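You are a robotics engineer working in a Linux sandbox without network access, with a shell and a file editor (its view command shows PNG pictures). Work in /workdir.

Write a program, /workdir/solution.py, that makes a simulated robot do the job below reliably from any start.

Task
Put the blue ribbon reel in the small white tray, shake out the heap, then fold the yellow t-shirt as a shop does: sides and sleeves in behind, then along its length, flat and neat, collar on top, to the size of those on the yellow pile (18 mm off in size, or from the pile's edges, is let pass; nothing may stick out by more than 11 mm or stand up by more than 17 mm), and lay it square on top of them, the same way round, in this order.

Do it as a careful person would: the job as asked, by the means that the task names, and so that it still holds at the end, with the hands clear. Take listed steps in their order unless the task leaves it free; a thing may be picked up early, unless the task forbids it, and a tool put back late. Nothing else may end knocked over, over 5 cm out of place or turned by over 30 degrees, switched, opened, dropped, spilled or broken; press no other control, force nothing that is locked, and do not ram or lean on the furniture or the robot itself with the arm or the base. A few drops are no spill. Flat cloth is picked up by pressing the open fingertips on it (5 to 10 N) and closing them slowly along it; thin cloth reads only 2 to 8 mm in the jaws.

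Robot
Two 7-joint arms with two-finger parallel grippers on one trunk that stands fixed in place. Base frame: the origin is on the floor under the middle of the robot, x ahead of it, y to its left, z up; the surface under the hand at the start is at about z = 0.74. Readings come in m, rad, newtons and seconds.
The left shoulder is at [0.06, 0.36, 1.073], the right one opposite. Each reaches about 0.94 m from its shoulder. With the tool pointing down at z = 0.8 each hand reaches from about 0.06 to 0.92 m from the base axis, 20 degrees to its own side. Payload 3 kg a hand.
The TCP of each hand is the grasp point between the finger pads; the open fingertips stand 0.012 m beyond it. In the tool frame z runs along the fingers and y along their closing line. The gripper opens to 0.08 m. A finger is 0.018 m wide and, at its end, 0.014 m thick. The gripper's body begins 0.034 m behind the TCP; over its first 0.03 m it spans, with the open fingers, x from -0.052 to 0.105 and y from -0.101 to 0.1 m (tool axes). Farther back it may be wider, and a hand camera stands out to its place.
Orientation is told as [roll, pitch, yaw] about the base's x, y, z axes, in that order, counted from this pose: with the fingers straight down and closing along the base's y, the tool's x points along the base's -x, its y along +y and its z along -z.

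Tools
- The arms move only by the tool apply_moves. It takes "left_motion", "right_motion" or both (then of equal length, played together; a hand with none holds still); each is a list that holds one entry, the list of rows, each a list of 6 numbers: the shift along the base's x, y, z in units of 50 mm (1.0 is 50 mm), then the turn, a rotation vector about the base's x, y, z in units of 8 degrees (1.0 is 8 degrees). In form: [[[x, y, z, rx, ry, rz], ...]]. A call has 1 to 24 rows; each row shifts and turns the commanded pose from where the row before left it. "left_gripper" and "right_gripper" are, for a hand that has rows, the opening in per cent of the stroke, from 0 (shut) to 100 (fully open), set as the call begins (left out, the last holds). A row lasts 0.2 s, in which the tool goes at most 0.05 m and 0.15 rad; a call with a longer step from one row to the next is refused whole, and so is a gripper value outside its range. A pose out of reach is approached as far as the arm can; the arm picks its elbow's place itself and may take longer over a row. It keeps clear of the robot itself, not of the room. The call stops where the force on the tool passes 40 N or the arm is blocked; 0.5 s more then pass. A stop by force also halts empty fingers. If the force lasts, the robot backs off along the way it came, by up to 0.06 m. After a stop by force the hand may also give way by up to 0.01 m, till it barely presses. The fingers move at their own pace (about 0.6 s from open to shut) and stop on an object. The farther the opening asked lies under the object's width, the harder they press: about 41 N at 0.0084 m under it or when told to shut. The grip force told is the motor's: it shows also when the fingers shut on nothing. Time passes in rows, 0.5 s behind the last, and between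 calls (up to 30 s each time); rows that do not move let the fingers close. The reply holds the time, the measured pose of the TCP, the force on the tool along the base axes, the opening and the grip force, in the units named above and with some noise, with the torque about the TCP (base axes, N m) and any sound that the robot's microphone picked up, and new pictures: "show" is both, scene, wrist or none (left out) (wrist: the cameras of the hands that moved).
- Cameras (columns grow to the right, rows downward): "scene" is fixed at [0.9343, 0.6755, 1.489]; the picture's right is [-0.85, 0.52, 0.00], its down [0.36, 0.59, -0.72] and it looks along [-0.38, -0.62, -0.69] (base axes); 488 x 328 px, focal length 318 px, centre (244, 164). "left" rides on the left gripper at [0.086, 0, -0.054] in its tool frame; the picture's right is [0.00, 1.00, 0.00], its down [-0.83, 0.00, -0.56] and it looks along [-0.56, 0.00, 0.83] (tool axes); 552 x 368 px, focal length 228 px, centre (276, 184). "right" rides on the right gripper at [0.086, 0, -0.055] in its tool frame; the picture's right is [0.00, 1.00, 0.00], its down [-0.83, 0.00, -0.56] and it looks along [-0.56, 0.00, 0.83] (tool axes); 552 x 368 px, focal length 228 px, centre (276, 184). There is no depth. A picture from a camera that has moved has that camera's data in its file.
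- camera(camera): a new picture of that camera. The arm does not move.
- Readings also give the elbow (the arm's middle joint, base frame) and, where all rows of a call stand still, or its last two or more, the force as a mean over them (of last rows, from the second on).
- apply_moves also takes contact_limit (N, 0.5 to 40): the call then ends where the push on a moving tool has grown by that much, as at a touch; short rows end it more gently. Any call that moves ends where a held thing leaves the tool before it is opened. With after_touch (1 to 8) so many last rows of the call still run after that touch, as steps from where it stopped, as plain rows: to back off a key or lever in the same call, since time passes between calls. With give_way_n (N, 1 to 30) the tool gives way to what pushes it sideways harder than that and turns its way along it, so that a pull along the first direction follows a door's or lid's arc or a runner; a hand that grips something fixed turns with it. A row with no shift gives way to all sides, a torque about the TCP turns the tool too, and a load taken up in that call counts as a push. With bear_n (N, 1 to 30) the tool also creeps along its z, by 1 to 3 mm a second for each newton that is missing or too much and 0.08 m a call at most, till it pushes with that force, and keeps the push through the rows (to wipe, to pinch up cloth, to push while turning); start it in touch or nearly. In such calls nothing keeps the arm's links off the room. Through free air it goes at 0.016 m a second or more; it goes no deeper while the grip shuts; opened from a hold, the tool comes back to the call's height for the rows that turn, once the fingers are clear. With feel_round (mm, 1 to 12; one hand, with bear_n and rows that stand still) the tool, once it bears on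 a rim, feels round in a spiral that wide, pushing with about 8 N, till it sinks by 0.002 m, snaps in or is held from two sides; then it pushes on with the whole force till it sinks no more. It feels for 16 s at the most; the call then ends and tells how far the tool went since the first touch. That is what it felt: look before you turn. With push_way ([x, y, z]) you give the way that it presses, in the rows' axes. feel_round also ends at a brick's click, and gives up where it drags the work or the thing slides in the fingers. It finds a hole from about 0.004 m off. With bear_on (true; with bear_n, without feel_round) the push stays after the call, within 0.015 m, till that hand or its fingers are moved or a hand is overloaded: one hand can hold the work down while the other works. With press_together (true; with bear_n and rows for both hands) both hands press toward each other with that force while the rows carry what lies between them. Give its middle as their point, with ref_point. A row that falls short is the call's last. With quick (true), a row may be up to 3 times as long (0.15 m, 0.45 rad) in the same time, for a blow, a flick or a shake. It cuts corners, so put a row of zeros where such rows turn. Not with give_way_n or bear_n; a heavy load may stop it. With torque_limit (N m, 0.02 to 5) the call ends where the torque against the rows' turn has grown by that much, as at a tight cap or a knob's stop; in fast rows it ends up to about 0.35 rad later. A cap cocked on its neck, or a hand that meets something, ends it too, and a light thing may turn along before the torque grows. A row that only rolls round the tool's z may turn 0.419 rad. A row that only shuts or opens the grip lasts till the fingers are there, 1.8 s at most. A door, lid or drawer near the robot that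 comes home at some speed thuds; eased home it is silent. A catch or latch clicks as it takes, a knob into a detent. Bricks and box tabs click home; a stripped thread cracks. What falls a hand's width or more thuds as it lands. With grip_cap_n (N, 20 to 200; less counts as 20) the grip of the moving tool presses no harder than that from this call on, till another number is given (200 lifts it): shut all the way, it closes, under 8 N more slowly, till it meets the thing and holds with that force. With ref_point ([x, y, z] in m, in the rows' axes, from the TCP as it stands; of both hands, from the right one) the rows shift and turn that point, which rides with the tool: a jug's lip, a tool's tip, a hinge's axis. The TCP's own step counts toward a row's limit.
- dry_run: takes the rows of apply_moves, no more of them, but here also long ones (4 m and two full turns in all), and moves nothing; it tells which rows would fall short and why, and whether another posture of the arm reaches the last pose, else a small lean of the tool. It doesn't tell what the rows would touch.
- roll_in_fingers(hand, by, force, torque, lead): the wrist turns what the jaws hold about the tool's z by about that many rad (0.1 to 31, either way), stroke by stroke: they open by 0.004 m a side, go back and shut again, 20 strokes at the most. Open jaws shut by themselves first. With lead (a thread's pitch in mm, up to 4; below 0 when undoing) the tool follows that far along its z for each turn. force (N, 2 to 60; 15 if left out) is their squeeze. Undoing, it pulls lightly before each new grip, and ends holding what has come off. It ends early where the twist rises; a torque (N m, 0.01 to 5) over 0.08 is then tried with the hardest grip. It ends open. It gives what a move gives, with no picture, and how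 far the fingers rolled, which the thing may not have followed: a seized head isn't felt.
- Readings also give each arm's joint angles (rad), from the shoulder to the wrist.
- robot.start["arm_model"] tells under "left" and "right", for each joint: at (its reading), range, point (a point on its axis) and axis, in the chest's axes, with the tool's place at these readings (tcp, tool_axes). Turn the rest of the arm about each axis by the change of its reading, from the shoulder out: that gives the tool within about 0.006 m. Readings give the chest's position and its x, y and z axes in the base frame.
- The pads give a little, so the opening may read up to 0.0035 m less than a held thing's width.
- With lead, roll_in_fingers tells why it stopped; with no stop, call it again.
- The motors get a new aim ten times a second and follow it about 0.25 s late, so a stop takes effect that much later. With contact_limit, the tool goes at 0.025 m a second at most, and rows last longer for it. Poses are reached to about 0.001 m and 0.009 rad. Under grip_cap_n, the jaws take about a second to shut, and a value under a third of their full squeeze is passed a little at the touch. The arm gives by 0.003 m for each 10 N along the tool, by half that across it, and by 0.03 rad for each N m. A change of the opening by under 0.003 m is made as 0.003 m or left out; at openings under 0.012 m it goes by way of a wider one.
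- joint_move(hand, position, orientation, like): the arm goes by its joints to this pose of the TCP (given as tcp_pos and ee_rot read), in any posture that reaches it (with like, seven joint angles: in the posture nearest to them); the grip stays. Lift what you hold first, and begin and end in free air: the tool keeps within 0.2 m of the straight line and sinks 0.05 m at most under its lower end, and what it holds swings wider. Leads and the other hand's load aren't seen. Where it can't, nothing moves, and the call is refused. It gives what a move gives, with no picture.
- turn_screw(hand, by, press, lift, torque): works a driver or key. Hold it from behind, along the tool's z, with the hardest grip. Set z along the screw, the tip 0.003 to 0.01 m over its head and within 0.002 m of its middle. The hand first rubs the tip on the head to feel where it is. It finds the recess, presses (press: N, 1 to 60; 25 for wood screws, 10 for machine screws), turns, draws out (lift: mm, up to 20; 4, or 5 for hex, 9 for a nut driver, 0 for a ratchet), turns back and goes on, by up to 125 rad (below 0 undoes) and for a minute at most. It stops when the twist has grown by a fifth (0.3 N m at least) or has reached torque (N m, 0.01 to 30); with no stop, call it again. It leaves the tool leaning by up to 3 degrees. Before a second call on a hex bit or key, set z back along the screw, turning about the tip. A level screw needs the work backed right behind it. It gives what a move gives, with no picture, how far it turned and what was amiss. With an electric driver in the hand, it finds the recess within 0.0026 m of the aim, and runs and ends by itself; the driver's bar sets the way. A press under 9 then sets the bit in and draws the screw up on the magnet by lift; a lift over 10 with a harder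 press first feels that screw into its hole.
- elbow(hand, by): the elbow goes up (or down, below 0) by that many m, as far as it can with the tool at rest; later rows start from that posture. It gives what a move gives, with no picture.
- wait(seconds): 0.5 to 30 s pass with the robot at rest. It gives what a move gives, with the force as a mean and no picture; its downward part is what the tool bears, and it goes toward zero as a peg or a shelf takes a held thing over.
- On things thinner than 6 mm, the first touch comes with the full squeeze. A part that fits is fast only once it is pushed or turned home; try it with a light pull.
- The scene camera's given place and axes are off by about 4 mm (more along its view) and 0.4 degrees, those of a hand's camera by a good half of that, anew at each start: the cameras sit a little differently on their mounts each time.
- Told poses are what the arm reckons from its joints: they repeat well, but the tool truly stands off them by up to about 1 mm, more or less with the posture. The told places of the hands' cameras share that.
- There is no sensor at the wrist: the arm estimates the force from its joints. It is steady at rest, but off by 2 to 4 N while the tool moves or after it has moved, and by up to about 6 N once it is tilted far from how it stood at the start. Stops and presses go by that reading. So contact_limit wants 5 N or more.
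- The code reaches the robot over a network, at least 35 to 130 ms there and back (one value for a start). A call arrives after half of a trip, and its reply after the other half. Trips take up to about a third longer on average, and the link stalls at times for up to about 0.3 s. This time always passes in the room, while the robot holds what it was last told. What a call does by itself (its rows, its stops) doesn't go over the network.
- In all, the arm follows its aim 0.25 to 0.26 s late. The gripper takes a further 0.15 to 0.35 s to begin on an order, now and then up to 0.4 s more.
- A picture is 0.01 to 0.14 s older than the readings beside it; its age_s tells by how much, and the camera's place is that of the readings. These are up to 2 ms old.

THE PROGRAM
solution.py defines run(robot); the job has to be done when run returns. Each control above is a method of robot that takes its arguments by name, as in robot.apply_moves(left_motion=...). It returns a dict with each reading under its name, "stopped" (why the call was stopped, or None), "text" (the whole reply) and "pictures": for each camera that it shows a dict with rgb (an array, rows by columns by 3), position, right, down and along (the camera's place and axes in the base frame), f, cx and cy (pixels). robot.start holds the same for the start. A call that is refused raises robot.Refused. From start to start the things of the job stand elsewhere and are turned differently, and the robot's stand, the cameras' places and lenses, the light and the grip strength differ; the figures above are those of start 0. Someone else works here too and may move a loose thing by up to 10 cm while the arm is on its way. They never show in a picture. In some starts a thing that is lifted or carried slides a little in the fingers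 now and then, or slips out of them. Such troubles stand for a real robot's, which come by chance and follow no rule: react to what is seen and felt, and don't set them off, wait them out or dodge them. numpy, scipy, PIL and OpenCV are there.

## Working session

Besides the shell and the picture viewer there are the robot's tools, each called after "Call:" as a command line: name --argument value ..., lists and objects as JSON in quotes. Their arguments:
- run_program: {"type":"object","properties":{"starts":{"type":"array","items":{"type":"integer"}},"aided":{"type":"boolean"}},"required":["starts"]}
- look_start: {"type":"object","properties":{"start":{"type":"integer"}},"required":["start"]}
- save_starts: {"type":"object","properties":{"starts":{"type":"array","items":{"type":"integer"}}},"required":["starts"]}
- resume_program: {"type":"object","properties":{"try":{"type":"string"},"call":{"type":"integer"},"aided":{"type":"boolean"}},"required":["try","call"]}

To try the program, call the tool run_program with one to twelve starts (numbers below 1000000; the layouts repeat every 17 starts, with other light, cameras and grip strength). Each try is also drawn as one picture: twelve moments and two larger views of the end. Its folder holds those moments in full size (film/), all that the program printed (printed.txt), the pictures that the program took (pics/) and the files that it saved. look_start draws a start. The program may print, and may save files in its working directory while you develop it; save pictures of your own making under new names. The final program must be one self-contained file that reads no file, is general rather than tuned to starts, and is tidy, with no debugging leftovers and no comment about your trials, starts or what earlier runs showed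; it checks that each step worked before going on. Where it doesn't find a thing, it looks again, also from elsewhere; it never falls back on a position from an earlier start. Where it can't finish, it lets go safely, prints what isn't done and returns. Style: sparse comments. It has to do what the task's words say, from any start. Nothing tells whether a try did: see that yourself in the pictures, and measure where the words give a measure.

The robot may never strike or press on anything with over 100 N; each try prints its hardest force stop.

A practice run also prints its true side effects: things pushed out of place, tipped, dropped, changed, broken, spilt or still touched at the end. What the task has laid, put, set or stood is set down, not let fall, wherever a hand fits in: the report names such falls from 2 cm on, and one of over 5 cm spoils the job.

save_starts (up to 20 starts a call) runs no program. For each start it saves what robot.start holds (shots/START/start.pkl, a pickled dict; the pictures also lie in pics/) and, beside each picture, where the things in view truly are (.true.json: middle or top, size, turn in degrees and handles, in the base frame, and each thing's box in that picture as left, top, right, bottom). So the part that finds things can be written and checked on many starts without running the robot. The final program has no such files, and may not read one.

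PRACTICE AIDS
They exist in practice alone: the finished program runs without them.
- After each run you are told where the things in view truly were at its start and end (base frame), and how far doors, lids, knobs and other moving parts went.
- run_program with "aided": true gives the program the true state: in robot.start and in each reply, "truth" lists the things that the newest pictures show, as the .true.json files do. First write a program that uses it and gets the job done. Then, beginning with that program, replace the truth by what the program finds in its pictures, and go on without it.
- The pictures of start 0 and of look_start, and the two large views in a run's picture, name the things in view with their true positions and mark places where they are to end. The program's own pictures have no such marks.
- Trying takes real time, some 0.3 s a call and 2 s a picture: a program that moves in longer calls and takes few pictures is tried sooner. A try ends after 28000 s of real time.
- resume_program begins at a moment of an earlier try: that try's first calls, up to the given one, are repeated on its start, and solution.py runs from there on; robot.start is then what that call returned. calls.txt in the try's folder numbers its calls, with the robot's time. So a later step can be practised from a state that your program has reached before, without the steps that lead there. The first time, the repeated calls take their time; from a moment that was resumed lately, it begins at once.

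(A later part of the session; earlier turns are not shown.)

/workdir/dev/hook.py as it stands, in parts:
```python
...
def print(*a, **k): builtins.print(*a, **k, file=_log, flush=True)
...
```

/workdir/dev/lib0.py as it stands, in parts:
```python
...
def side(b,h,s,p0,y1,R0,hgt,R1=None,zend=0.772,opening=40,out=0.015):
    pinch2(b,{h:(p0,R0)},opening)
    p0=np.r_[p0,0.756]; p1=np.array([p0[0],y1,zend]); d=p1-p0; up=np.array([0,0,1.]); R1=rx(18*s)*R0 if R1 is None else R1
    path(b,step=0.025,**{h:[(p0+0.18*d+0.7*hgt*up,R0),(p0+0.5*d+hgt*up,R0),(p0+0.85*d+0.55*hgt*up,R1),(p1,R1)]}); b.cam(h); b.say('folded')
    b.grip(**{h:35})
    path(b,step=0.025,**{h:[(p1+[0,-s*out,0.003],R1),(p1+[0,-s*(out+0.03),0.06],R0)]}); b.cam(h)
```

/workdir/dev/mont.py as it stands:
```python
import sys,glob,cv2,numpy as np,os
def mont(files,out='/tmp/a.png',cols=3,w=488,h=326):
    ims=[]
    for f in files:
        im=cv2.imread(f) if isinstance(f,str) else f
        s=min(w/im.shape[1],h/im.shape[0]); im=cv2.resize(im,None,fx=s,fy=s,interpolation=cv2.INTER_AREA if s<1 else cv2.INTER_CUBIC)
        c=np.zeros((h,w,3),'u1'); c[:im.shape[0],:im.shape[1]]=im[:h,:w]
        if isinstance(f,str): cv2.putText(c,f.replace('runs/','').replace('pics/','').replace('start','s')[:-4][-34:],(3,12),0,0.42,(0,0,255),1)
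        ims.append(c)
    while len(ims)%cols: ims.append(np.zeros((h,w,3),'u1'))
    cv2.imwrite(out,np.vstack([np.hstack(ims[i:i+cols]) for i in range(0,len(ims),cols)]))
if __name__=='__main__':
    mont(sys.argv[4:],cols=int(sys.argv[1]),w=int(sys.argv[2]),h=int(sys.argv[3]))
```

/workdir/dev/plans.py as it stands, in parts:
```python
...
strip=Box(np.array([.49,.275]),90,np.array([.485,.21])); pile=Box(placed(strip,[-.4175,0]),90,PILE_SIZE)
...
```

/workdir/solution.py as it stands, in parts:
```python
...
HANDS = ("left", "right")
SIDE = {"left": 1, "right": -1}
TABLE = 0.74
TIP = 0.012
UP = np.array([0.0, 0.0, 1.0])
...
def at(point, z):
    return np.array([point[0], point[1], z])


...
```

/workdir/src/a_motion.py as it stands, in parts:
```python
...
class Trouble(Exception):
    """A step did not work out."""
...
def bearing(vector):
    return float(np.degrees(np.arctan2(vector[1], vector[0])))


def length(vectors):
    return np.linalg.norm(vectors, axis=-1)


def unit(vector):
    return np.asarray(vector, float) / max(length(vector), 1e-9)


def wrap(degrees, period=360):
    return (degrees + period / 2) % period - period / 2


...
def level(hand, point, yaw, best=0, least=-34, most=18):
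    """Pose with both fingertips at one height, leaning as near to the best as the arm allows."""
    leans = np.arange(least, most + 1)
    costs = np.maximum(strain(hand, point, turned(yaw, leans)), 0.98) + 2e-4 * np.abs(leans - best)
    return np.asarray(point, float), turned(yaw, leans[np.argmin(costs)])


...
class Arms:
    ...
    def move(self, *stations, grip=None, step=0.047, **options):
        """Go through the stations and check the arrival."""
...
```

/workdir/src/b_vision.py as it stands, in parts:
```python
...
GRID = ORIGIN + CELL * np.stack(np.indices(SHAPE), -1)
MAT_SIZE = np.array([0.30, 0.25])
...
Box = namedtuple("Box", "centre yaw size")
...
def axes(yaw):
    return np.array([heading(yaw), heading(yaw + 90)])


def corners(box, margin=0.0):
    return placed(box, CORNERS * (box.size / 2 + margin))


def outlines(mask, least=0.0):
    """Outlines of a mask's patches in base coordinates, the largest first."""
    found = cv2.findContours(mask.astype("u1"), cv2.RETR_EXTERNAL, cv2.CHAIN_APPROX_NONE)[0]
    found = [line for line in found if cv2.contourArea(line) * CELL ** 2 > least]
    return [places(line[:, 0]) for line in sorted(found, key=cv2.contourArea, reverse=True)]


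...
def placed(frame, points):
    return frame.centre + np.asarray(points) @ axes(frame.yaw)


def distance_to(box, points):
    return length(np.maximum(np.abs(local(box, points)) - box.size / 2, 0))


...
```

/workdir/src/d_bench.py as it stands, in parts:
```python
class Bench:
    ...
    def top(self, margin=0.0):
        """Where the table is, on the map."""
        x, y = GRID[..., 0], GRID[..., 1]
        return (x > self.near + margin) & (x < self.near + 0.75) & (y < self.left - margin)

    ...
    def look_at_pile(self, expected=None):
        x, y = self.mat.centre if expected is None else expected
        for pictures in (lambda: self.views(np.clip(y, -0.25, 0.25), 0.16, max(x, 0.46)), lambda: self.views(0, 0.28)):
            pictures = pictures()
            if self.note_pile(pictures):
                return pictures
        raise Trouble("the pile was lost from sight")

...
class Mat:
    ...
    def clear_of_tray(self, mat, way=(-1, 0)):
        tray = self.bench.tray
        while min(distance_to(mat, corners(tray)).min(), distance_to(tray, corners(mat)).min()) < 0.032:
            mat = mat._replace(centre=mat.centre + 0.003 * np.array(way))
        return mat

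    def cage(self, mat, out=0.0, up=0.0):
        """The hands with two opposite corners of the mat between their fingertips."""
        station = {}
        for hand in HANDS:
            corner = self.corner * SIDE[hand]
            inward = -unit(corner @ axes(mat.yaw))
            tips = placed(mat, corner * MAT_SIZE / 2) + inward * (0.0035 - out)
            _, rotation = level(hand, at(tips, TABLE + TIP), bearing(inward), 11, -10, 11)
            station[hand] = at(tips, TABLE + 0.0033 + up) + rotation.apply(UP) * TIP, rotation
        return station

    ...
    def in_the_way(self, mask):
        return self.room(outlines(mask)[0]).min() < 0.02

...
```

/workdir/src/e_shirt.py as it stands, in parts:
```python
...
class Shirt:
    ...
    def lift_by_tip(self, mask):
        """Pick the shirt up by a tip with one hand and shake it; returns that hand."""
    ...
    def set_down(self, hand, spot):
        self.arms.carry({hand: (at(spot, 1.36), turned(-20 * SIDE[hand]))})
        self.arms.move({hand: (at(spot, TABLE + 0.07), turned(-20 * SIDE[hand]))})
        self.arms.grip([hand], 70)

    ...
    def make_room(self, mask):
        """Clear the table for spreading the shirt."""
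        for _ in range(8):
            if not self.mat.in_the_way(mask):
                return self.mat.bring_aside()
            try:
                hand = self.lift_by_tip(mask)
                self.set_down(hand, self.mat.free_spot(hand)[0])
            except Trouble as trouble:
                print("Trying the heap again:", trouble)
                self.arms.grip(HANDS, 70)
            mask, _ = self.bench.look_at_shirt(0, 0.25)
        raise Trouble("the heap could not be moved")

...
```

```bash
cd /workdir && cat dev/hook.py dev/trace.py dev/build.sh dev/plans.py dev/off.py dev/e32.py dev/show.sh; python3 dev/plans.py; ls runs shots | head -80
```

```text
import builtins, os, time
_log = open('log.txt', 'a')
_T0 = time.time()
def print(*a, **k): builtins.print(*a, **k, file=_log, flush=True)
def startno(): return int(os.getcwd().split('start')[-1].split('_')[0])
_n = [0]; LIMIT = [2500]
class Spy:
    def __init__(s, r): s.r = r; s.Refused = r.Refused; s.start = r.start; s.truth = None
    def __getattr__(s, name):
        def call(**k):
            if time.time() - _T0 > LIMIT[0] and name == 'camera': raise RuntimeError('dev time limit')
            r = getattr(s.r, name)(**k); _n[0] += 1
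            if r.get('truth') and name == 'camera': s.truth = r['truth']
            if name == 'apply_moves':
                extra = [l for l in r['text'].split('\n') if ': [' not in l and 'finger_' not in l and not l.startswith('time') and not l.startswith('stops so far') and l.strip()]
                print('  #%d t=%.1f' % (_n[0], r['time']), ' '.join('%s=%s' % (a[:7], b) for a, b in k.items() if 'motion' not in a), *['%s %s %s F%s g%.4f' % (h[0], np.round(r[h+'_tcp_pos'], 3).tolist(), np.round(np.degrees(r[h+'_ee_rot'])).astype(int).tolist(), r[h+'_ft_force'], r[h+'_finger_gap']) for h in HANDS if h+'_motion' in k], r['stopped'] or '', ' / '.join(extra)[:260])
            elif name != 'camera': print('  #%d t=%.1f %s %s' % (_n[0], r.get('time', 0), name, k if name != 'dry_run' else ''), *([r['text'][-150:].replace('\n', ' / ')] if name in ('joint_move',) else []))
            return r
        return call
def truth(arms, tag='', names=('yellow t-shirt',)):
    for t in arms.robot.truth or []:
        if t['name'] in names and 'centre' in t:
            print('TRUE', tag, t['name'], {k: t[k] for k in ('own_corners', 'neck', 'lies_open', 'top_z', 'centre', 'yaw', 'corners') if k in t}, 'real %.0f' % (time.time() - _T0))
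def dump(tag, pictures, marks=(), lines=(), z=TABLE + 0.004):
    maps = [Map(p, z) for p in pictures]
    w = sum(m.seen[..., None] * 1.0 for m in maps)
    im = np.ascontiguousarray((sum(m.rgb * m.seen[..., None] for m in maps) / np.maximum(w, 1)).astype('u1'))
    for l in lines: cv2.polylines(im, [np.round(cells(l)).astype('i4')], True, (0, 0, 255), 1)
    for p in marks: cv2.circle(im, tuple(np.round(cells(p[:2])).astype(int).tolist()), 4, (255, 0, 0), -1)
    im = im[50:420, 280:900][::-1, ::-1].copy()
    cv2.putText(im, 's%d %s' % (startno(), tag), (4, 360), 0, 0.55, (255, 255, 255), 1)
    cv2.imwrite('v%03d_%s.png' % (_n[0], tag.split()[0]), im[..., ::-1])


import pickle, traceback, functools
_objs = {}
def _short(v):
    if isinstance(v, Box): return 'Box(%s,%.1f,%s)' % (np.round(v.centre, 3).tolist(), v.yaw, np.round(v.size, 3).tolist())
    if isinstance(v, Lie): return 'Lie(%s,%.1f,m%.2f,ov%.3f)' % (np.round(v.centre, 3).tolist(), v.yaw, v.match, v.overlap)
    if isinstance(v, np.ndarray): return 'mask(%.3f)' % area(v) if v.shape == SHAPE else str(np.round(v, 3).tolist()) if v.size < 7 else 'arr'
    if isinstance(v, (float, np.floating)): return '%.3f' % v
    if isinstance(v, Rotation): return 'R'
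    if isinstance(v, dict): return 'pic' if 'rgb' in v else '{' + ','.join('%s:%s' % (str(k)[:7], _short(x)) for k, x in list(v.items())[:2]) + '}'
    if isinstance(v, (list, tuple)): return '(' + ','.join(map(_short, v[:3])) + ')'
    return str(v)[:30]
def _wrap(owner, name, result=False):
    f = owner[name] if isinstance(owner, dict) else getattr(owner, name)
    @functools.wraps(f)
    def g(*a, **k):
        args = a if isinstance(owner, dict) else a[1:]
        if not isinstance(owner, dict): _objs[owner.__name__] = a[0]
        if not result: print('>', name, *map(_short, args), 'real %.0f' % (time.time() - _T0))
        r = f(*a, **k)
        if result: print('=', name, _short(r))
        return r
    if isinstance(owner, dict): owner[name] = g
    else: setattr(owner, name, g)
for _c, _names in ((Bench, 'survey look_at_pile'), (Reel, 'pick put'), (Mat, 'bring slide'), (Shirt, 'make_room lift_by_tip set_down trail spread spread_by_tips fold_near_side fold_far_side let_go fold_onto_pile work_on')):
    for _m in _names.split(): _wrap(_c, _m)
for _m in 'fit_shirt find_strip edge_line'.split(): _wrap(globals(), _m, True)
_wrap(Shirt, 'best_hold', True); _wrap(Arms, 'shortfall', True); _wrap(Reel, 'seen_in', True)
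_views = Bench.views
def _views2(self, *a, **k):
    r = _views(self, *a, **k)
    dump('view #%d' % _n[0], r)
    truth(self.arms, names=('yellow t-shirt', 'grey pile mat'))
    _objs['Bench'] = self
    pickle.dump({c: {k: tuple(v) if isinstance(v, Box) else v for k, v in vars(o).items() if k not in ('arms', 'bench', 'mat', 'robot', 'state') or isinstance(v, Box)} for c, o in _objs.items() if c != 'Arms'}, open('state%03d.pkl' % _n[0], 'wb'))
    return r
Bench.views = _views2
_note = Bench.note_pile
def _note2(self, p):
    r = _note(self, p); print('= pile', r, _short(self.mat), _short(self.pile), 'near/left', self.near, self.left); return r
Bench.note_pile = _note2
def restore(robot, folder, call):
    _n[0] += call
    S = pickle.load(open(sorted(f for f in __import__('glob').glob('/workdir/runs/%s/state*.pkl' % folder) if int(f[-7:-4]) <= call)[-1], 'rb'))
    arms = Arms(Spy(robot)); bench = Bench(arms)
    def fill(o, d): vars(o).update({k: Box(*v) if isinstance(v, tuple) and len(v) == 3 else v for k, v in d.items()})
    fill(bench, S['Bench'])
    if 'Mat' in S:
        keep = bench.mat; bench.mat = Box(*S['Mat']['home']); mat = Mat(bench, S['Mat']['side']); bench.mat = keep
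    else: mat = Mat(bench, 1)
    shirt = Shirt(bench, mat); fill(shirt, {k: v for k, v in S.get('Shirt', {}).items() if k not in ('side', 'zone')})
    _objs.update(Bench=bench, Mat=mat, Shirt=shirt)
    return arms, bench, mat, shirt
_run = run
def run(robot):
    try: _run(Spy(robot))
    except Exception: print(traceback.format_exc())
#!/bin/sh
cd /workdir; cat src/*.py dev/hook.py dev/trace.py "$@" > solution.py; python3 -m py_compile solution.py && rm -rf __pycache__
exec(open('/workdir/dev/off.py').read())
class A: pass
NL={0:(.30,.53),1:(.35,.48),2:(.245,.58),3:(.245,.28),4:(.3,.53),5:(.3,.53),6:(.32,.64),7:(.35,.48),8:(.245,.58),9:(.25,.53),10:(.35,.43),11:(.35,.48),12:(.40,.48),13:(.3,.58),14:(.30,.53),15:(.35,.28),16:(.35,.48)}
for s in range(17):
    T={}
    for g in glob.glob(f'/workdir/shots/{s}/pics/*.true.json'):
        j=json.load(open(g))
        for t in (j if isinstance(j,list) else j.get('things',j.get('truth',[]))): T.setdefault(t['name'],t)
    t=T['small white tray']; m=T['grey pile mat']
    b=Bench(A()); b.near,b.left=NL[s]; b.tray=Box(np.array(t['top'][:2]),t['yaw'],np.array([.12,.12])); b.mat=Box(np.array(m['centre'][:2]),m['yaw']+90,MAT_SIZE); b.pile=b.mat._replace(size=PILE_SIZE)
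    heap=length(GRID-T['yellow t-shirt']['centre'][:2])<0.115
    Ms=[Mat(b,1),Mat(b,-1)]; M=min(Ms,key=lambda M:M.bother(heap))
    print(s,'tray',b.tray.centre,'mat',b.mat.centre,round(b.mat.yaw),'heap',T['yellow t-shirt']['centre'][:2],'| side',M.side,[round(x.bother(heap),3) for x in Ms],'fold',M.folding_place.round(3),'zone %.2f'%M.zone,'aside',M.aside.centre.round(3),'room %.2f'%M.room(outlines(heap)[0]).min(),M.free_spot(hand_on(M.side)) if M.in_the_way(heap) else '')
S=Shirt(b,M); t=time.time(); S.side=1
strip=Box(np.array([.49,.275]),90,np.array([.485,.21])); pile=Box(placed(strip,[-.4175,0]),90,PILE_SIZE)
for st in S.length_fold(strip,pile,'left',.1): print([(st[h][0].round(3).tolist(),np.degrees(stage_of(h,*st[h])[3:]).round().tolist(),round(float(strain(h,*st[h])),2)) for h in HANDS])
print(time.time()-t)
import sys,json,pickle,time,glob,os,re; sys.path.insert(0,'/workdir/dev')
from util import loadpic
from mont import mont
exec(''.join(open(f).read() for f in sorted(glob.glob('/workdir/src/*.py'))))
def pairs(run):
    fs=sorted(glob.glob(f'/workdir/runs/{run}/pics/*.png')); out=[]
    for a,b in zip(fs,fs[1:]):
        if a.endswith('left.png') and b.endswith('right.png') and '/000_' not in a:
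            A,B=loadpic(a),loadpic(b)
            if A['position'][2]>1.2 and B['position'][2]>1.2: out.append((os.path.basename(a)[:3],[A,B]))
    return out
def fake(pictures):
    job=Job.__new__(Job); f=[x for x in map(find_pile,pictures) if x]
    job.mat,job.pile=min(f,key=lambda found: np.abs(found[0].size - MAT_SIZE).sum()) if f else (None,Box(np.array([0.5,0.9]),0,np.array([.2,.2])))
    return job
def draw(tag,pictures,marks=(),lines=(),z=TABLE+0.004,crop=(30,440,400,800)):
    maps=[Map(p,z) for p in pictures]; w=sum(m.seen[...,None]*1.0 for m in maps)
    im=np.ascontiguousarray((sum(m.rgb*m.seen[...,None] for m in maps)/np.maximum(w,1)).astype('u1'))
    for l,c in zip(lines,[(0,0,255),(255,0,0),(0,150,0),(0,0,0)]): cv2.polylines(im,[np.round(cells(l)).astype('i4')],True,c,1)
    for p in marks: cv2.circle(im,tuple(np.round(cells(p[:2])).astype(int).tolist()),4,(255,0,0),-1)
    im=im[crop[0]:crop[1],crop[2]:crop[3]][::-1,::-1].copy(); cv2.putText(im,tag,(4,14),0,0.45,(255,255,255),1)
    return im[...,::-1].copy()
def run(robot):
    arms, bench, mat, shirt = restore(robot, '031_start0', 38)
    pickle.dump(robot.start.get('arm_model'), open('model.pkl', 'wb'))
    rec = []
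    def J(tag): rec.append((tag, {k: v for k, v in arms.state.items() if 'joint' in k or 'elbow' in k or 'tcp' in k or 'rot' in k or k == 'stopped'})); pickle.dump(rec, open('rec.pkl', 'wb'))
    for x, y, vee, aside, back in ((0.465, 0.183, 20, 8, .1), (0.465, 0.183, 28, 8, .1), (0.465, 0.183, 20, 0, .1), (0.465, 0.183, 28, 0, .1), (0.465, 0.183, 20, 16, .1),
                                   (0.51, 0.183, 20, 8, .1), (0.51, 0.183, 28, 8, .1), (0.51, 0.183, 28, 0, .1), (0.51, 0.13, 28, 8, .1), (0.54, 0.183, 28, 8, .1), (0.51, 0.235, 28, 8, .1)):
        tag = (x, y, vee, aside, back); print('=====', tag)
        strip = Box(np.array([x, y]), 90, np.array([0.485, 0.21])); pile = Box(placed(strip, [-0.4175, 0]), strip.yaw, PILE_SIZE)
        try:
            arms.move({hand: (np.array([x, -0.235 + 0.16 * SIDE[hand], 1.22]), turned(0, -10)) for hand in HANDS}); arms.right_elbows()
            poses = shirt.tandem(at(strip.centre, TABLE + TIP + 0.008), strip.yaw, vee)
            way_in = [apart(lifted(poses, 1.03), 0.16), apart(lifted(poses, 0.9), 0.13), lifted(poses, 0.87)]
            path = shirt.length_fold_path(strip, pile, vee, aside, back)
            arms.shortfall(*way_in, poses, *path)
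            arms.move(*way_in, poses, grip=0); J((tag, 'pinch'))
            T = arms.track(path, 0.028)
            print('fine', len(T['left']), arms.robot.dry_run(**{h + '_motion': [(rows_between(T[h])[:24] / ROW_UNITS).tolist()] for h in HANDS})['text'][:400].replace('\n', ' | '))
            arms.shortfall(*path)
            for i, part in enumerate((path[:3], path[3:6], path[6:])):
                arms.move(*part, step=0.028); J((tag, i))
        except Trouble as t:
            J((tag, 'stop')); print('STOP', t)
        try:
            arms.move(apart(arms.shifted([0, 0, 0.04]), 0.1), apart(arms.shifted([0, 0, 0.12]), 0.16))
        except Trouble as t:
            print('STOP2', t)
            for h in HANDS: arms.reset(h)
#!/bin/sh
# show.sh [run] : log and montage
cd /workdir; d=${1:+runs/$1}; d=${d:-$(ls -d runs/* | tail -1)}; date; echo $d
cut -c1-${W:-400} $d/log.txt; tail -5 $d/printed.txt | cut -c1-300
rm -f /tmp/a.png; python3 dev/mont.py ${C:-3} ${PW:-520} ${PH:-380} $(ls $d/pics/*scene.png $d/v*.png 2>/dev/null | grep -v /000_)
0 tray [ 0.671 -0.472] mat [0.525 0.065] -3 heap [0.749, 0.419] | side 1 [np.float64(0.015), np.float64(0.052)] fold [0.49  0.275] zone 0.15 aside [ 0.427 -0.33 ] room 0.07 
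1 tray [ 0.73  -0.496] mat [0.582 0.033] 14 heap [0.808, 0.372] | side 1 [np.float64(0.0), np.float64(0.03)] fold [0.49 0.15] zone 0.15 aside [ 0.49 -0.33] room 0.03 
2 tray [ 0.651 -0.435] mat [0.48  0.142] 2 heap [0.602, 0.465] | side 1 [np.float64(0.0), np.float64(0.084)] fold [0.49 0.29] zone 0.15 aside [ 0.412 -0.33 ] room 0.02 
3 tray [ 0.639 -0.71 ] mat [ 0.468 -0.206] 18 heap [0.707, 0.171] | side -1 [np.float64(0.125), np.float64(0.03)] fold [ 0.49 -0.29] zone -0.28 aside [0.49  0.195] room 0.00 (array([ 0.42, -0.96]), np.float64(0.25))
4 tray [ 0.685 -0.465] mat [0.526 0.087] 12 heap [0.758, 0.426] | side 1 [np.float64(0.015), np.float64(0.053)] fold [0.49  0.275] zone 0.15 aside [ 0.448 -0.33 ] room 0.04 
5 tray [ 0.685 -0.526] mat [0.556 0.129] -7 heap [0.742, 0.422] | side -1 [np.float64(0.1), np.float64(0.03)] fold [ 0.49 -0.15] zone -0.15 aside [0.49 0.33] room -0.03 (array([ 0.5 , -0.26]), np.float64(0.25))
6 tray [ 0.715 -0.345] mat [0.537 0.222] 0 heap [0.745, 0.526] | side 1 [np.float64(0.067), np.float64(0.16)] fold [0.49 0.15] zone 0.15 aside [ 0.49 -0.33] room 0.01 (array([0.52, 0.48]), np.float64(0.133))
7 tray [ 0.758 -0.529] mat [0.583 0.083] -10 heap [0.722, 0.375] | side -1 [np.float64(0.099), np.float64(0.03)] fold [ 0.49 -0.15] zone -0.15 aside [0.49 0.33] room -0.01 (array([ 0.52, -0.3 ]), np.float64(0.24572001079500239))
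8 tray [ 0.64  -0.453] mat [0.469 0.182] -9 heap [0.701, 0.466] | side -1 [np.float64(0.076), np.float64(0.06)] fold [ 0.49 -0.12] zone -0.09 aside [0.49 0.39] room -0.05 (array([ 0.42, -0.2 ]), np.float64(0.24081712596157245))
9 tray [ 0.628 -0.473] mat [0.463 0.105] -4 heap [0.504, -0.203] | side -1 [np.float64(0.082), np.float64(0.016)] fold [ 0.49  -0.134] zone -0.10 aside [0.49  0.376] room 0.03 
10 tray [ 0.715 -0.567] mat [0.621 0.025] -23 heap [0.794, 0.329] | side 1 [np.float64(0.0), np.float64(0.03)] fold [0.49 0.15] zone 0.13 aside [ 0.49 -0.35] room 0.05 
11 tray [ 0.741 -0.538] mat [0.611 0.093] -10 heap [0.794, 0.368] | side -1 [np.float64(0.108), np.float64(0.03)] fold [ 0.49 -0.15] zone -0.15 aside [0.49 0.33] room 0.00 (array([ 0.52, -0.28]), np.float64(0.25))
12 tray [ 0.768 -0.56 ] mat [0.61  0.097] 19 heap [0.654, -0.253] | side -1 [np.float64(0.136), np.float64(0.0)] fold [ 0.54 -0.15] zone -0.15 aside [0.54 0.33] room 0.11 
13 tray [ 0.681 -0.468] mat [0.55  0.201] -8 heap [0.746, 0.473] | side -1 [np.float64(0.107), np.float64(0.045)] fold [ 0.49  -0.135] zone -0.10 aside [0.49  0.375] room -0.03 (array([ 0.5, -0.2]), np.float64(0.24988594860538949))
14 tray [ 0.676 -0.526] mat [0.546 0.091] -15 heap [0.734, 0.428] | side 1 [np.float64(0.0), np.float64(0.03)] fold [0.49 0.15] zone 0.15 aside [ 0.454 -0.33 ] room 0.08 
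15 tray [ 0.725 -0.792] mat [ 0.581 -0.152] -1 heap [0.806, 0.17] | side -1 [np.float64(0.125), np.float64(0.03)] fold [ 0.49 -0.29] zone -0.28 aside [0.49  0.195] room 0.00 (array([ 0.52, -0.54]), np.float64(0.25))
16 tray [ 0.728 -0.524] mat [ 0.599 -0.003] 26 heap [0.8, 0.366] | side 1 [np.float64(0.0), np.float64(0.03)] fold [0.49 0.15] zone 0.15 aside [ 0.49 -0.33] room 0.05 
[([0.582, 0.275, 0.752], [0.0, 10.0, -180.0], 0.7), ([0.398, 0.275, 0.752], [-0.0, -12.0, 0.0], 0.89)]
[([0.582, 0.28, 0.79], [0.0, 10.0, -180.0], 0.69), ([0.398, 0.28, 0.79], [-0.0, -12.0, 0.0], 0.89)]
[([0.582, 0.325, 0.86], [0.0, 10.0, -180.0], 0.68), ([0.398, 0.325, 0.86], [-0.0, -12.0, 0.0], 0.94)]
[([0.582, 0.375, 0.91], [0.0, 10.0, -180.0], 0.68), ([0.398, 0.374, 0.91], [6.0, -12.0, -1.0], 0.98)]
[([0.582, 0.305, 0.915], [0.0, 10.0, -180.0], 0.68), ([0.398, 0.304, 0.915], [6.0, -10.0, -1.0], 0.89)]
[([0.582, 0.185, 0.9], [0.0, 10.0, -180.0], 0.72), ([0.398, 0.184, 0.9], [3.0, -10.0, -0.0], 0.75)]
[([0.582, 0.095, 0.868], [0.0, 10.0, -180.0], 0.76), ([0.398, 0.095, 0.868], [-0.0, -8.0, 0.0], 0.71)]
[([0.582, -0.025, 0.862], [0.0, 10.0, -180.0], 0.84), ([0.399, -0.025, 0.862], [-0.0, -6.0, 0.0], 0.78)]
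[([0.582, -0.191, 0.852], [-6.0, 12.0, -181.0], 0.98), ([0.4, -0.192, 0.852], [-3.0, 0.0, 0.0], 0.89)]
[([0.58, -0.25, 0.832], [-12.0, 2.0, -180.0], 0.98), ([0.402, -0.255, 0.832], [12.0, 8.0, 1.0], 0.9)]
0.18181061744689941
runs:
002_start0
003_start0
004_start0
004_start2
004_start4
004_start6
005_start0
005_start13
005_start2
005_start5
005_start6
005_start8
006_start13
007_start13
008_start13
009_start13
010_start13
011_start0
011_start1
011_start10
011_start11
011_start12
011_start14
011_start15
011_start16
011_start2
011_start3
011_start8
011_start9
012_start0
012_start9
013_start0
013_start10
013_start3
013_start9
014_start9
015_start10
015_start16
015_start3
015_start9
016_start9
017_start9
018_start9
019_start9
020_start9
021_start9
022_start9
023_start9
024_start9
025_start9
026_start9
027_start9
028_start9
029_start0
030_start0
030_start12
031_start0
031_start12
032_start0

shots:
0
1
10
11
12
13
14
15
16
2
3
4
5
6
7
8
9
```

View /workdir/start0/pics/000_scene.png

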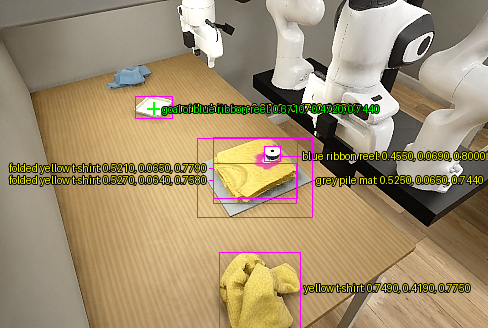

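```bash
cd /workdir && grep -v '^  #' runs/031_start0/log.txt | cut -c1-260 | head -120; python3 dev/mont.py 5 380 228 runs/031_start0/v*.png
```

```text
> survey real 1
TRUE  yellow t-shirt {'own_corners': [[0.81, 0.44, 0.741], [0.756, 0.396, 0.741], [0.645, 0.437, 0.742], [0.727, 0.46, 0.741]], 'neck': [0.734, 0.441, 0.817], 'lies_open': 0.17, 'top_z': 0.843, 'centre': [0.749, 0.419, 0.775], 'corners': [[0.626, 0.41, 0.745],
= pile True Box([0.523, 0.065],-3.3,[0.3, 0.25]) Box([0.518, 0.064],-3.3,[0.23, 0.213]) near/left None None
= seen_in [0.454, 0.068, 0.789]
= seen_in [0.452, 0.068, 0.789]
> pick [0.454, 0.068, 0.789] 0 real 7
= seen_in [0.454, 0.068, 0.789]
= seen_in [0.454, 0.07, 0.789]
> put 0 real 16
> make_room real 34
TRUE  yellow t-shirt {'own_corners': [[0.81, 0.44, 0.741], [0.756, 0.396, 0.741], [0.645, 0.437, 0.742], [0.727, 0.46, 0.741]], 'neck': [0.734, 0.441, 0.817], 'lies_open': 0.17, 'top_z': 0.843, 'centre': [0.749, 0.419, 0.775], 'corners': [[0.626, 0.41, 0.745],
= pile True Box([0.523, 0.065],-3.1,[0.3, 0.25]) Box([0.518, 0.066],-3.1,[0.23, 0.217]) near/left 0.29600000000000004 0.532
> bring Box([0.426, -0.33],90.0,[0.3, 0.25]) 0.020 6 real 38
> slide Box([0.426, -0.172],90.0,[0.3, 0.25]) Box([0.426, -0.33],90.0,[0.3, 0.25]) real 38
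> look_at_pile [0.426, -0.33] real 58
TRUE  yellow t-shirt {'own_corners': [[0.81, 0.44, 0.741], [0.756, 0.396, 0.741], [0.645, 0.437, 0.742], [0.727, 0.46, 0.741]], 'neck': [0.734, 0.441, 0.817], 'lies_open': 0.17, 'top_z': 0.843, 'centre': [0.749, 0.419, 0.775], 'corners': [[0.626, 0.41, 0.745],
= pile True Box([0.426, -0.326],90.7,[0.3, 0.25]) Box([0.425, -0.327],90.7,[0.238, 0.207]) near/left 0.29600000000000004 0.532
TRUE  yellow t-shirt {'own_corners': [[0.81, 0.44, 0.741], [0.756, 0.396, 0.741], [0.645, 0.437, 0.742], [0.727, 0.46, 0.741]], 'neck': [0.734, 0.441, 0.817], 'lies_open': 0.17, 'top_z': 0.843, 'centre': [0.749, 0.419, 0.775], 'corners': [[0.626, 0.41, 0.745],
= pile True Box([0.425, -0.324],91.0,[0.3, 0.25]) Box([0.424, -0.323],91.0,[0.24, 0.206]) near/left 0.29600000000000004 0.532
> work_on mask(0.039) mask(0.000) real 71
> spread_by_tips mask(0.039) real 71
> lift_by_tip mask(0.039) real 71
> trail left real 159
TRUE  yellow t-shirt {'own_corners': [[0.45, 0.07, 0.742], [0.584, 0.175, 0.742], [0.744, 0.375, 0.747], [0.562, -0.042, 0.741]], 'neck': [0.646, 0.197, 0.744], 'lies_open': 0.39, 'top_z': 0.788, 'centre': [0.613, 0.171, 0.754], 'corners': [[0.414, 0.082, 0.76
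= pile True Box([0.425, -0.324],90.9,[0.3, 0.25]) Box([0.424, -0.323],90.9,[0.24, 0.206]) near/left 0.29600000000000004 0.532
> work_on mask(0.068) mask(0.000) real 249
> spread_by_tips mask(0.068) real 249
> spread {left:([0.758, 0.374, 0.752],R),right:([0.557, -0.033, 0.752],R)} 0.620 0.440 real 249
TRUE  yellow t-shirt {'own_corners': [[0.487, -0.013, 0.742], [0.498, 0.334, 0.744], [0.774, 0.395, 0.753], [0.798, -0.082, 0.745]], 'neck': [0.697, 0.168, 0.742], 'lies_open': 0.68, 'top_z': 0.771, 'centre': [0.704, 0.168, 0.746], 'corners': [[0.498, 0.334, 0
= pile True Box([0.425, -0.324],90.9,[0.3, 0.25]) Box([0.424, -0.323],90.9,[0.24, 0.207]) near/left 0.29600000000000004 0.532
> work_on mask(0.125) mask(0.000) real 445
= fit_shirt Lie([0.719, 0.166],0.7,m0.55,ov0.695)
= best_hold (0.087,({left:([0.513, 0.316, 0.752],R),right:([0.502, 0.006, 0.752],R)},0.311,0.460))
> spread {left:([0.513, 0.316, 0.752],R),right:([0.502, 0.006, 0.752],R)} 0.311 0.460 real 445
TRUE  yellow t-shirt {'own_corners': [[0.804, -0.025, 0.752], [0.794, 0.317, 0.762], [0.481, 0.39, 0.748], [0.485, -0.094, 0.743]], 'neck': [0.371, 0.147, 0.742], 'lies_open': 0.88, 'top_z': 0.772, 'centre': [0.587, 0.151, 0.745], 'corners': [[0.471, 0.387, 0.
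= pile True Box([0.425, -0.324],90.9,[0.3, 0.25]) Box([0.424, -0.323],90.9,[0.24, 0.207]) near/left 0.29600000000000004 0.532
> work_on mask(0.163) mask(0.004) real 617
= fit_shirt Lie([0.598, 0.153],-178.9,m0.78,ov0.927)
> fold_near_side {left:([0.397, 0.049, 0.752],R),right:([0.794, 0.057, 0.752],R)} 0.420 real 617
> fold_far_side real 771
TRUE  yellow t-shirt {'own_corners': [[0.379, 0.023, 0.744], [0.618, -0.053, 0.752], [0.729, 0.316, 0.749], [0.496, 0.314, 0.741]], 'neck': [0.466, 0.415, 0.742], 'lies_open': 0.75, 'top_z': 0.769, 'centre': [0.495, 0.201, 0.745], 'corners': [[0.363, -0.036, 0
= pile True Box([0.425, -0.326],90.2,[0.3, 0.25]) Box([0.424, -0.323],90.2,[0.245, 0.206]) near/left 0.29600000000000004 0.532
= fit_shirt Lie([0.465, 0.185],89.3,m0.93,ov0.959)
= edge_line ([0.008, 0.102],0.004)
TRUE  yellow t-shirt {'own_corners': [[0.379, 0.024, 0.743], [0.529, -0.056, 0.742], [0.429, 0.327, 0.748], [0.501, 0.316, 0.741]], 'neck': [0.47, 0.414, 0.742], 'lies_open': 0.53, 'top_z': 0.769, 'centre': [0.468, 0.201, 0.748], 'corners': [[0.372, 0.408, 0.7
= pile True Box([0.424, -0.326],90.3,[0.3, 0.25]) Box([0.424, -0.323],90.3,[0.245, 0.206]) near/left 0.29600000000000004 0.532
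= edge_line ([-0.003, 0.101],0.002)
= edge_line ([0.013, -0.099],0.003)
= find_strip (Box([0.465, 0.183],90.3,[0.486, 0.201]),0.004)
> fold_onto_pile Box([0.465, 0.183],90.3,[0.486, 0.201]) real 877
> bring Box([0.467, -0.235],90.3,[0.3, 0.25]) real 877
> slide Box([0.424, -0.235],90.3,[0.3, 0.25]) Box([0.467, -0.235],90.3,[0.3, 0.25]) real 877
Trying the mat again: a move was stopped: stopped in row 3 (right hand): the force on the tool passed its limit at 40 N (the readings are from after the stop); the commanded pose is now the measured one
> look_at_pile [0.467, -0.235] real 883
TRUE  yellow t-shirt {'own_corners': [[0.379, 0.024, 0.743], [0.529, -0.056, 0.742], [0.429, 0.327, 0.748], [0.501, 0.316, 0.741]], 'neck': [0.47, 0.414, 0.742], 'lies_open': 0.53, 'top_z': 0.769, 'centre': [0.468, 0.201, 0.748], 'corners': [[0.372, 0.408, 0.7
= pile True Box([0.426, -0.325],90.7,[0.3, 0.25]) Box([0.425, -0.326],90.7,[0.24, 0.207]) near/left 0.29600000000000004 0.532
> slide Box([0.426, -0.235],90.7,[0.3, 0.25]) Box([0.467, -0.235],90.3,[0.3, 0.25]) real 890
> look_at_pile [0.467, -0.235] real 901
TRUE  yellow t-shirt {'own_corners': [[0.379, 0.024, 0.743], [0.529, -0.056, 0.742], [0.429, 0.327, 0.748], [0.501, 0.316, 0.741]], 'neck': [0.47, 0.414, 0.742], 'lies_open': 0.53, 'top_z': 0.769, 'centre': [0.468, 0.201, 0.748], 'corners': [[0.372, 0.408, 0.7
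= pile True Box([0.464, -0.238],91.1,[0.3, 0.25]) Box([0.463, -0.24],91.1,[0.234, 0.206]) near/left 0.29600000000000004 0.532
= shortfall 0
Traceback (most recent call last):
  File "solution.py", line 1291, in run
    try: _run(Spy(robot))
         ~~~~^^^^^^^^^^^^
  File "solution.py", line 1198, in run
    shirt.fold_onto_pile(strip)
    ~~~~~~~~~~~~~~~~~~~~^^^^^^^
  File "solution.py", line 1255, in g
    r = f(*a, **k)
  File "solution.py", line 1182, in fold_onto_pile
    arms.carry(*path, step=0.028)
    ~~~~~~~~~~^^^^^^^^^^^^^^^^^^^
  File "solution.py", line 195, in carry
    self.move(*stations, step=step)
    ~~~~~~~~~^^^^^^^^^^^^^^^^^^^^^^
  File "solution.py", line 177, in move
    raise Trouble(f"a move was stopped: {stopped}")
<run_path>.Trouble: a move was stopped: stopped in row 4 (left hand): the arm was blocked (arm near the robot's body); the commanded pose is now the measured one
```

```bash
cd /workdir && python3 - <<'EOF'
import re
p='src/d_bench.py'; s=open(p).read()
a=s.index('    def cage(self, mat'); 
new='''    def cage(self, mat, corner, out=0.0, up=0.0):
        """The hands with two opposite corners of the mat between their fingertips."""
        station = {}
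        for hand in HANDS:
            inward = -unit(corner @ axes(mat.yaw)) * SIDE[hand]
            tips = placed(mat, corner * SIDE[hand] * MAT_SIZE / 2) + inward * (0.0035 - out)
            _, rotation = level(hand, at(tips, TABLE + TIP), bearing(inward), 11, -10, 11)
            station[hand] = at(tips, TABLE + 0.0033 + up) + rotation.apply(UP) * TIP, rotation
        return station

    def way(self, start, goal):
        """The mat's poses on its way to a goal; it turns where it is farther from the tray."""
        near, far = sorted((start, goal), key=lambda box: distance_to(self.bench.tray, box.centre))
        share = 0.4 if abs(wrap(start.yaw - goal.yaw)) > 20 else 1
        via = near._replace(centre=near.centre + [0, share * (far.centre - near.centre)[1]])
        way = [start]
        for first, last in ((start, via), (via, goal)):
            shift, turn = last.centre - first.centre, wrap(last.yaw - first.yaw)
            count = int(np.ceil(max(length(shift) / 0.05, abs(turn) / 7)))
            way += [Box(first.centre + shift * part, first.yaw + turn * part, MAT_SIZE)
                    for part in np.linspace(0, 1, count + 1)[1:]]
        return way

    def slide(self, goal, corner):
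        arms, way = self.arms, self.way(self.bench.mat, goal)
        arms.move(*[self.cage(way[0], corner, *off) for off in ((0.04, 0.2), (0.012, 0.07), (0.012, 0.025))], grip=35)
        arms.move(*[self.cage(way[0], corner, 0.012, up) for up in (0.013, 0.006, 0.002, 0.001)])
        arms.move(self.cage(way[0], corner, 0.006), *[self.cage(mat, corner) for mat in way], step=0.026)
        arms.move(*[self.cage(goal, corner, *off) for off in ((0.015, 0.003), (0.03, 0.06), (0.04, 0.15))])

    def stands_at(self, goal, shift, turn):
        return length(self.bench.mat.centre - goal.centre) < shift and abs(wrap(self.bench.mat.yaw - goal.yaw)) < turn

    def bring(self, goal, corner, shift, turn):
        """Slide the mat until it is seen to stand at the goal."""
        for _ in range(4):
            if self.stands_at(goal, shift, turn):
                return
            try:
                self.slide(goal, corner)
            except Trouble as trouble:
                print("Trying the mat again:", trouble)
            self.bench.look_at_pile(goal.centre)
        if not self.stands_at(goal, 2 * shift, 2 * turn):
            raise Trouble("the mat did not get to its place")

    def ways_aside(self):
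        """Legs that take the mat aside: at once, or first a little straight on, held by its other corners."""
        start = self.bench.mat
        on = start._replace(centre=start.centre - [0, 0.11 * self.side])
        return [(start, self.aside, self.corner)], [(start, on, self.corner * [-1, 1]), (on, self.aside, self.corner)]

    def room(self, points, legs):
        """How far points lie from where the mat and the hands will pass."""
        gaps = []
        for start, goal, corner in legs:
            for mat in self.way(start, goal):
                hands = placed(mat, np.outer([1, -1], corner * (MAT_SIZE / 2 + 0.01)))
                gaps += [distance_to(mat, points), cdist(points, hands).min(1) - 0.05]
        return np.min(gaps, 0)

    def way_past(self, heap):
        """Legs that take the mat aside without touching the heap, if there are any."""
        return next((legs for legs in self.ways_aside() if self.room(outlines(heap)[0], legs).min() > 0.015), None)

    def free_spot(self):
        """Where a heap can wait while the mat is moved, and how much room it has there."""
        bench = self.bench
        spots = GRID[::10, ::10][bench.top(0.18)[::10, ::10]]
        spots = spots[(spots[:, 0] < bench.near + 0.33) & (np.abs(spots[:, 1]) < 0.62)]
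        room = np.minimum(np.minimum(self.room(spots, self.ways_aside()[0]), distance_to(bench.tray, spots)), 0.22)
        best = np.argmax(room - 0.05 * length(spots - [0.6, self.zone]))
        return spots[best], room[best]

    def bother(self, heap):
        """How much trouble it is to work on this side."""
        if self.way_past(heap):
            return self.unease
        return self.unease + 0.05 + max(0.15 - self.free_spot()[1], 0)

    def bring_aside(self, legs):
        for _, goal, corner in legs:
            self.bring(goal, corner, 0.02, 6)

    def bring_to(self, strip):
        """Stand the pile in line with the strip, beyond its hem."""
        centre = placed(strip, [-(strip.size[0] + MAT_SIZE[0]) / 2 - self.GAP, 0])
        centre[1] = min(centre[1], self.bench.left - 0.07)
        self.bring(self.clear_of_tray(Box(centre, strip.yaw, MAT_SIZE)), self.corner, 0.012, 3)

    def bring_home(self):
        self.bring(self.home, self.corner, 0.018, 8)
'''
open(p,'w').write(s[:a]+new)
p='src/e_shirt.py'; s=open(p).read()
s=s.replace('''            if not self.mat.in_the_way(mask):
                return self.mat.bring_aside()
            try:
                hand = self.lift_by_tip(mask)
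                self.set_down(hand, self.mat.free_spot(hand)[0])
''','''            legs = self.mat.way_past(mask)
            if legs:
                return self.mat.bring_aside(legs)
            try:
                self.set_down(self.lift_by_tip(mask), self.mat.free_spot()[0])
''')
open(p,'w').write(s)
p='dev/plans.py'; s=open(p).read()
a=s.index("'room %.2f'"); b=s.index('\n',a)
s=s[:a]+"'room',[round(M.room(outlines(heap)[0],l).min(),2) for l in M.ways_aside()],M.free_spot() if not M.way_past(heap) else '')"
s=s.replace("[round(x.bother(heap),3) for x in Ms]","[round(float(x.bother(heap)),3) for x in Ms]").replace("round(M.room(outlines(heap)[0],l).min(),2)","round(float(M.room(outlines(heap)[0],l).min()),2)")
open(p,'w').write(s+'\n')
EOF
python3 dev/plans.py
```

```text
0 tray [ 0.671 -0.472] mat [0.525 0.065] -3 heap [0.749, 0.419] | side 1 [0.015, 0.072] fold [0.49  0.275] zone 0.15 aside [ 0.427 -0.33 ] room [0.07, 0.13] 
1 tray [ 0.73  -0.496] mat [0.582 0.033] 14 heap [0.808, 0.372] | side 1 [0.0, 0.05] fold [0.49 0.15] zone 0.15 aside [ 0.49 -0.33] room [0.03, 0.1] 
2 tray [ 0.651 -0.435] mat [0.48  0.142] 2 heap [0.602, 0.465] | side 1 [0.0, 0.104] fold [0.49 0.29] zone 0.15 aside [ 0.412 -0.33 ] room [0.02, 0.08] 
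3 tray [ 0.639 -0.71 ] mat [ 0.468 -0.206] 18 heap [0.707, 0.171] | side -1 [0.125, 0.05] fold [ 0.49 -0.29] zone -0.28 aside [0.49  0.195] room [0.0, -0.01] (array([ 0.44, -0.54]), np.float64(0.18400040060008277))
4 tray [ 0.685 -0.465] mat [0.526 0.087] 12 heap [0.758, 0.426] | side 1 [0.015, 0.073] fold [0.49  0.275] zone 0.15 aside [ 0.448 -0.33 ] room [0.04, 0.1] 
5 tray [ 0.685 -0.526] mat [0.556 0.129] -7 heap [0.742, 0.422] | side 1 [0.0, 0.05] fold [0.49 0.15] zone 0.15 aside [ 0.454 -0.33 ] room [0.01, 0.07] 
6 tray [ 0.715 -0.345] mat [0.537 0.222] 0 heap [0.745, 0.526] | side 1 [0.0, 0.18] fold [0.49 0.15] zone 0.15 aside [ 0.49 -0.33] room [0.01, 0.07] 
7 tray [ 0.758 -0.529] mat [0.583 0.083] -10 heap [0.722, 0.375] | side 1 [0.0, 0.05] fold [0.49 0.15] zone 0.15 aside [ 0.49 -0.33] room [0.02, 0.07] 
8 tray [ 0.64  -0.453] mat [0.469 0.182] -9 heap [0.701, 0.466] | side 1 [0.0, 0.08] fold [0.49 0.29] zone 0.15 aside [ 0.409 -0.33 ] room [0.02, 0.08] 
9 tray [ 0.628 -0.473] mat [0.463 0.105] -4 heap [0.504, -0.203] | side -1 [0.115, 0.016] fold [ 0.49  -0.134] zone -0.10 aside [0.49  0.376] room [0.03, 0.07] 
10 tray [ 0.715 -0.567] mat [0.621 0.025] -23 heap [0.794, 0.329] | side 1 [0.0, 0.05] fold [0.49 0.15] zone 0.13 aside [ 0.49 -0.35] room [0.05, 0.11] 
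11 tray [ 0.741 -0.538] mat [0.611 0.093] -10 heap [0.794, 0.368] | side 1 [0.0, 0.05] fold [0.49 0.15] zone 0.15 aside [ 0.49 -0.33] room [0.0, 0.06] 
12 tray [ 0.768 -0.56 ] mat [0.61  0.097] 19 heap [0.654, -0.253] | side -1 [0.117, 0.0] fold [ 0.54 -0.15] zone -0.15 aside [0.54 0.33] room [0.11, 0.06] 
13 tray [ 0.681 -0.468] mat [0.55  0.201] -8 heap [0.746, 0.473] | side 1 [0.0, 0.065] fold [0.49 0.29] zone 0.15 aside [ 0.448 -0.33 ] room [-0.0, 0.06] 
14 tray [ 0.676 -0.526] mat [0.546 0.091] -15 heap [0.734, 0.428] | side 1 [0.0, 0.05] fold [0.49 0.15] zone 0.15 aside [ 0.454 -0.33 ] room [0.08, 0.13] 
15 tray [ 0.725 -0.792] mat [ 0.581 -0.152] -1 heap [0.806, 0.17] | side -1 [0.125, 0.05] fold [ 0.49 -0.29] zone -0.28 aside [0.49  0.195] room [0.0, -0.04] (array([ 0.56, -0.5 ]), np.float64(0.22))
16 tray [ 0.728 -0.524] mat [ 0.599 -0.003] 26 heap [0.8, 0.366] | side 1 [0.0, 0.05] fold [0.49 0.15] zone 0.15 aside [ 0.49 -0.33] room [0.05, 0.11] 
```

```bash
cd /workdir && sh dev/build.sh
```

```text
(no output)
```

Call:
run_program --starts '[5,12]' --aided true

```text
start 5: the program ran to its end; ended at 346 s after 156 calls; force stops 2, the hardest at 40 N; side effects: tee board was pushed out of place; picture: runs/033_start5/film.png
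truly, at the start (base frame, m): blue ribbon reel middle [0.486, 0.138, 0.8], turned -97.0 degrees; small white tray top [0.685, -0.526, 0.744], turned -61.0 degrees; yellow t-shirt middle [0.742, 0.422, 0.775], its own corners (two of the hem, then the upper outer ends) [[0.8, 0.451, 0.741], [0.752, 0.4, 0.741], [0.637, 0.425, 0.742], [0.714, 0.459, 0.741]], the middle of its top edge [0.724, 0.442, 0.817], 17% lying open; folded yellow t-shirt middle [0.552, 0.129, 0.779], turned -97.0 degrees; folded yellow t-shirt middle [0.558, 0.125, 0.758], turned -98.0 degrees; grey pile mat middle [0.556, 0.129, 0.744], turned -97.0 degrees
truly, at the end (base frame, m): blue ribbon reel middle [0.684, -0.525, 0.755], turned -162.0 degrees; small white tray top [0.685, -0.526, 0.744], turned -61.0 degrees; yellow t-shirt middle [0.488, 0.17, 0.748], its own corners (two of the hem, then the upper outer ends) [[0.444, -0.095, 0.752], [0.564, -0.079, 0.742], [0.455, 0.293, 0.752], [0.523, 0.28, 0.741]], the middle of its top edge [0.48, 0.388, 0.742], 53% lying open; folded yellow t-shirt middle [0.498, -0.273, 0.779], turned 3.0 degrees; folded yellow t-shirt middle [0.495, -0.264, 0.758], turned 1.0 degrees

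start 12: the program ran to its end; ended at 118 s after 68 calls; force stops 4, the hardest at 49 N; side effects: none; picture: runs/033_start12/film.png
truly, at the start (base frame, m): blue ribbon reel middle [0.543, 0.075, 0.8], turned -71.0 degrees; small white tray top [0.768, -0.56, 0.744], turned -106.0 degrees; yellow t-shirt middle [0.654, -0.253, 0.776], its own corners (two of the hem, then the upper outer ends) [[0.581, -0.249, 0.743], [0.666, -0.231, 0.76], [0.67, -0.354, 0.741], [0.6, -0.176, 0.741]], the middle of its top edge [0.747, -0.3, 0.742], 17% lying open; folded yellow t-shirt middle [0.606, 0.095, 0.779], turned -71.0 degrees; folded yellow t-shirt middle [0.613, 0.103, 0.758], turned -72.0 degrees; grey pile mat middle [0.61, 0.097, 0.744], turned -71.0 degrees
truly, at the end (base frame, m): blue ribbon reel middle [0.766, -0.56, 0.755], turned -124.0 degrees; small white tray top [0.769, -0.56, 0.744], turned -106.0 degrees; yellow t-shirt middle [0.654, -0.253, 0.776], its own corners (two of the hem, then the upper outer ends) [[0.581, -0.249, 0.743], [0.666, -0.231, 0.76], [0.67, -0.354, 0.741], [0.6, -0.176, 0.741]], the middle of its top edge [0.747, -0.3, 0.742], 17% lying open; folded yellow t-shirt middle [0.607, 0.128, 0.779], turned -75.0 degrees
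```

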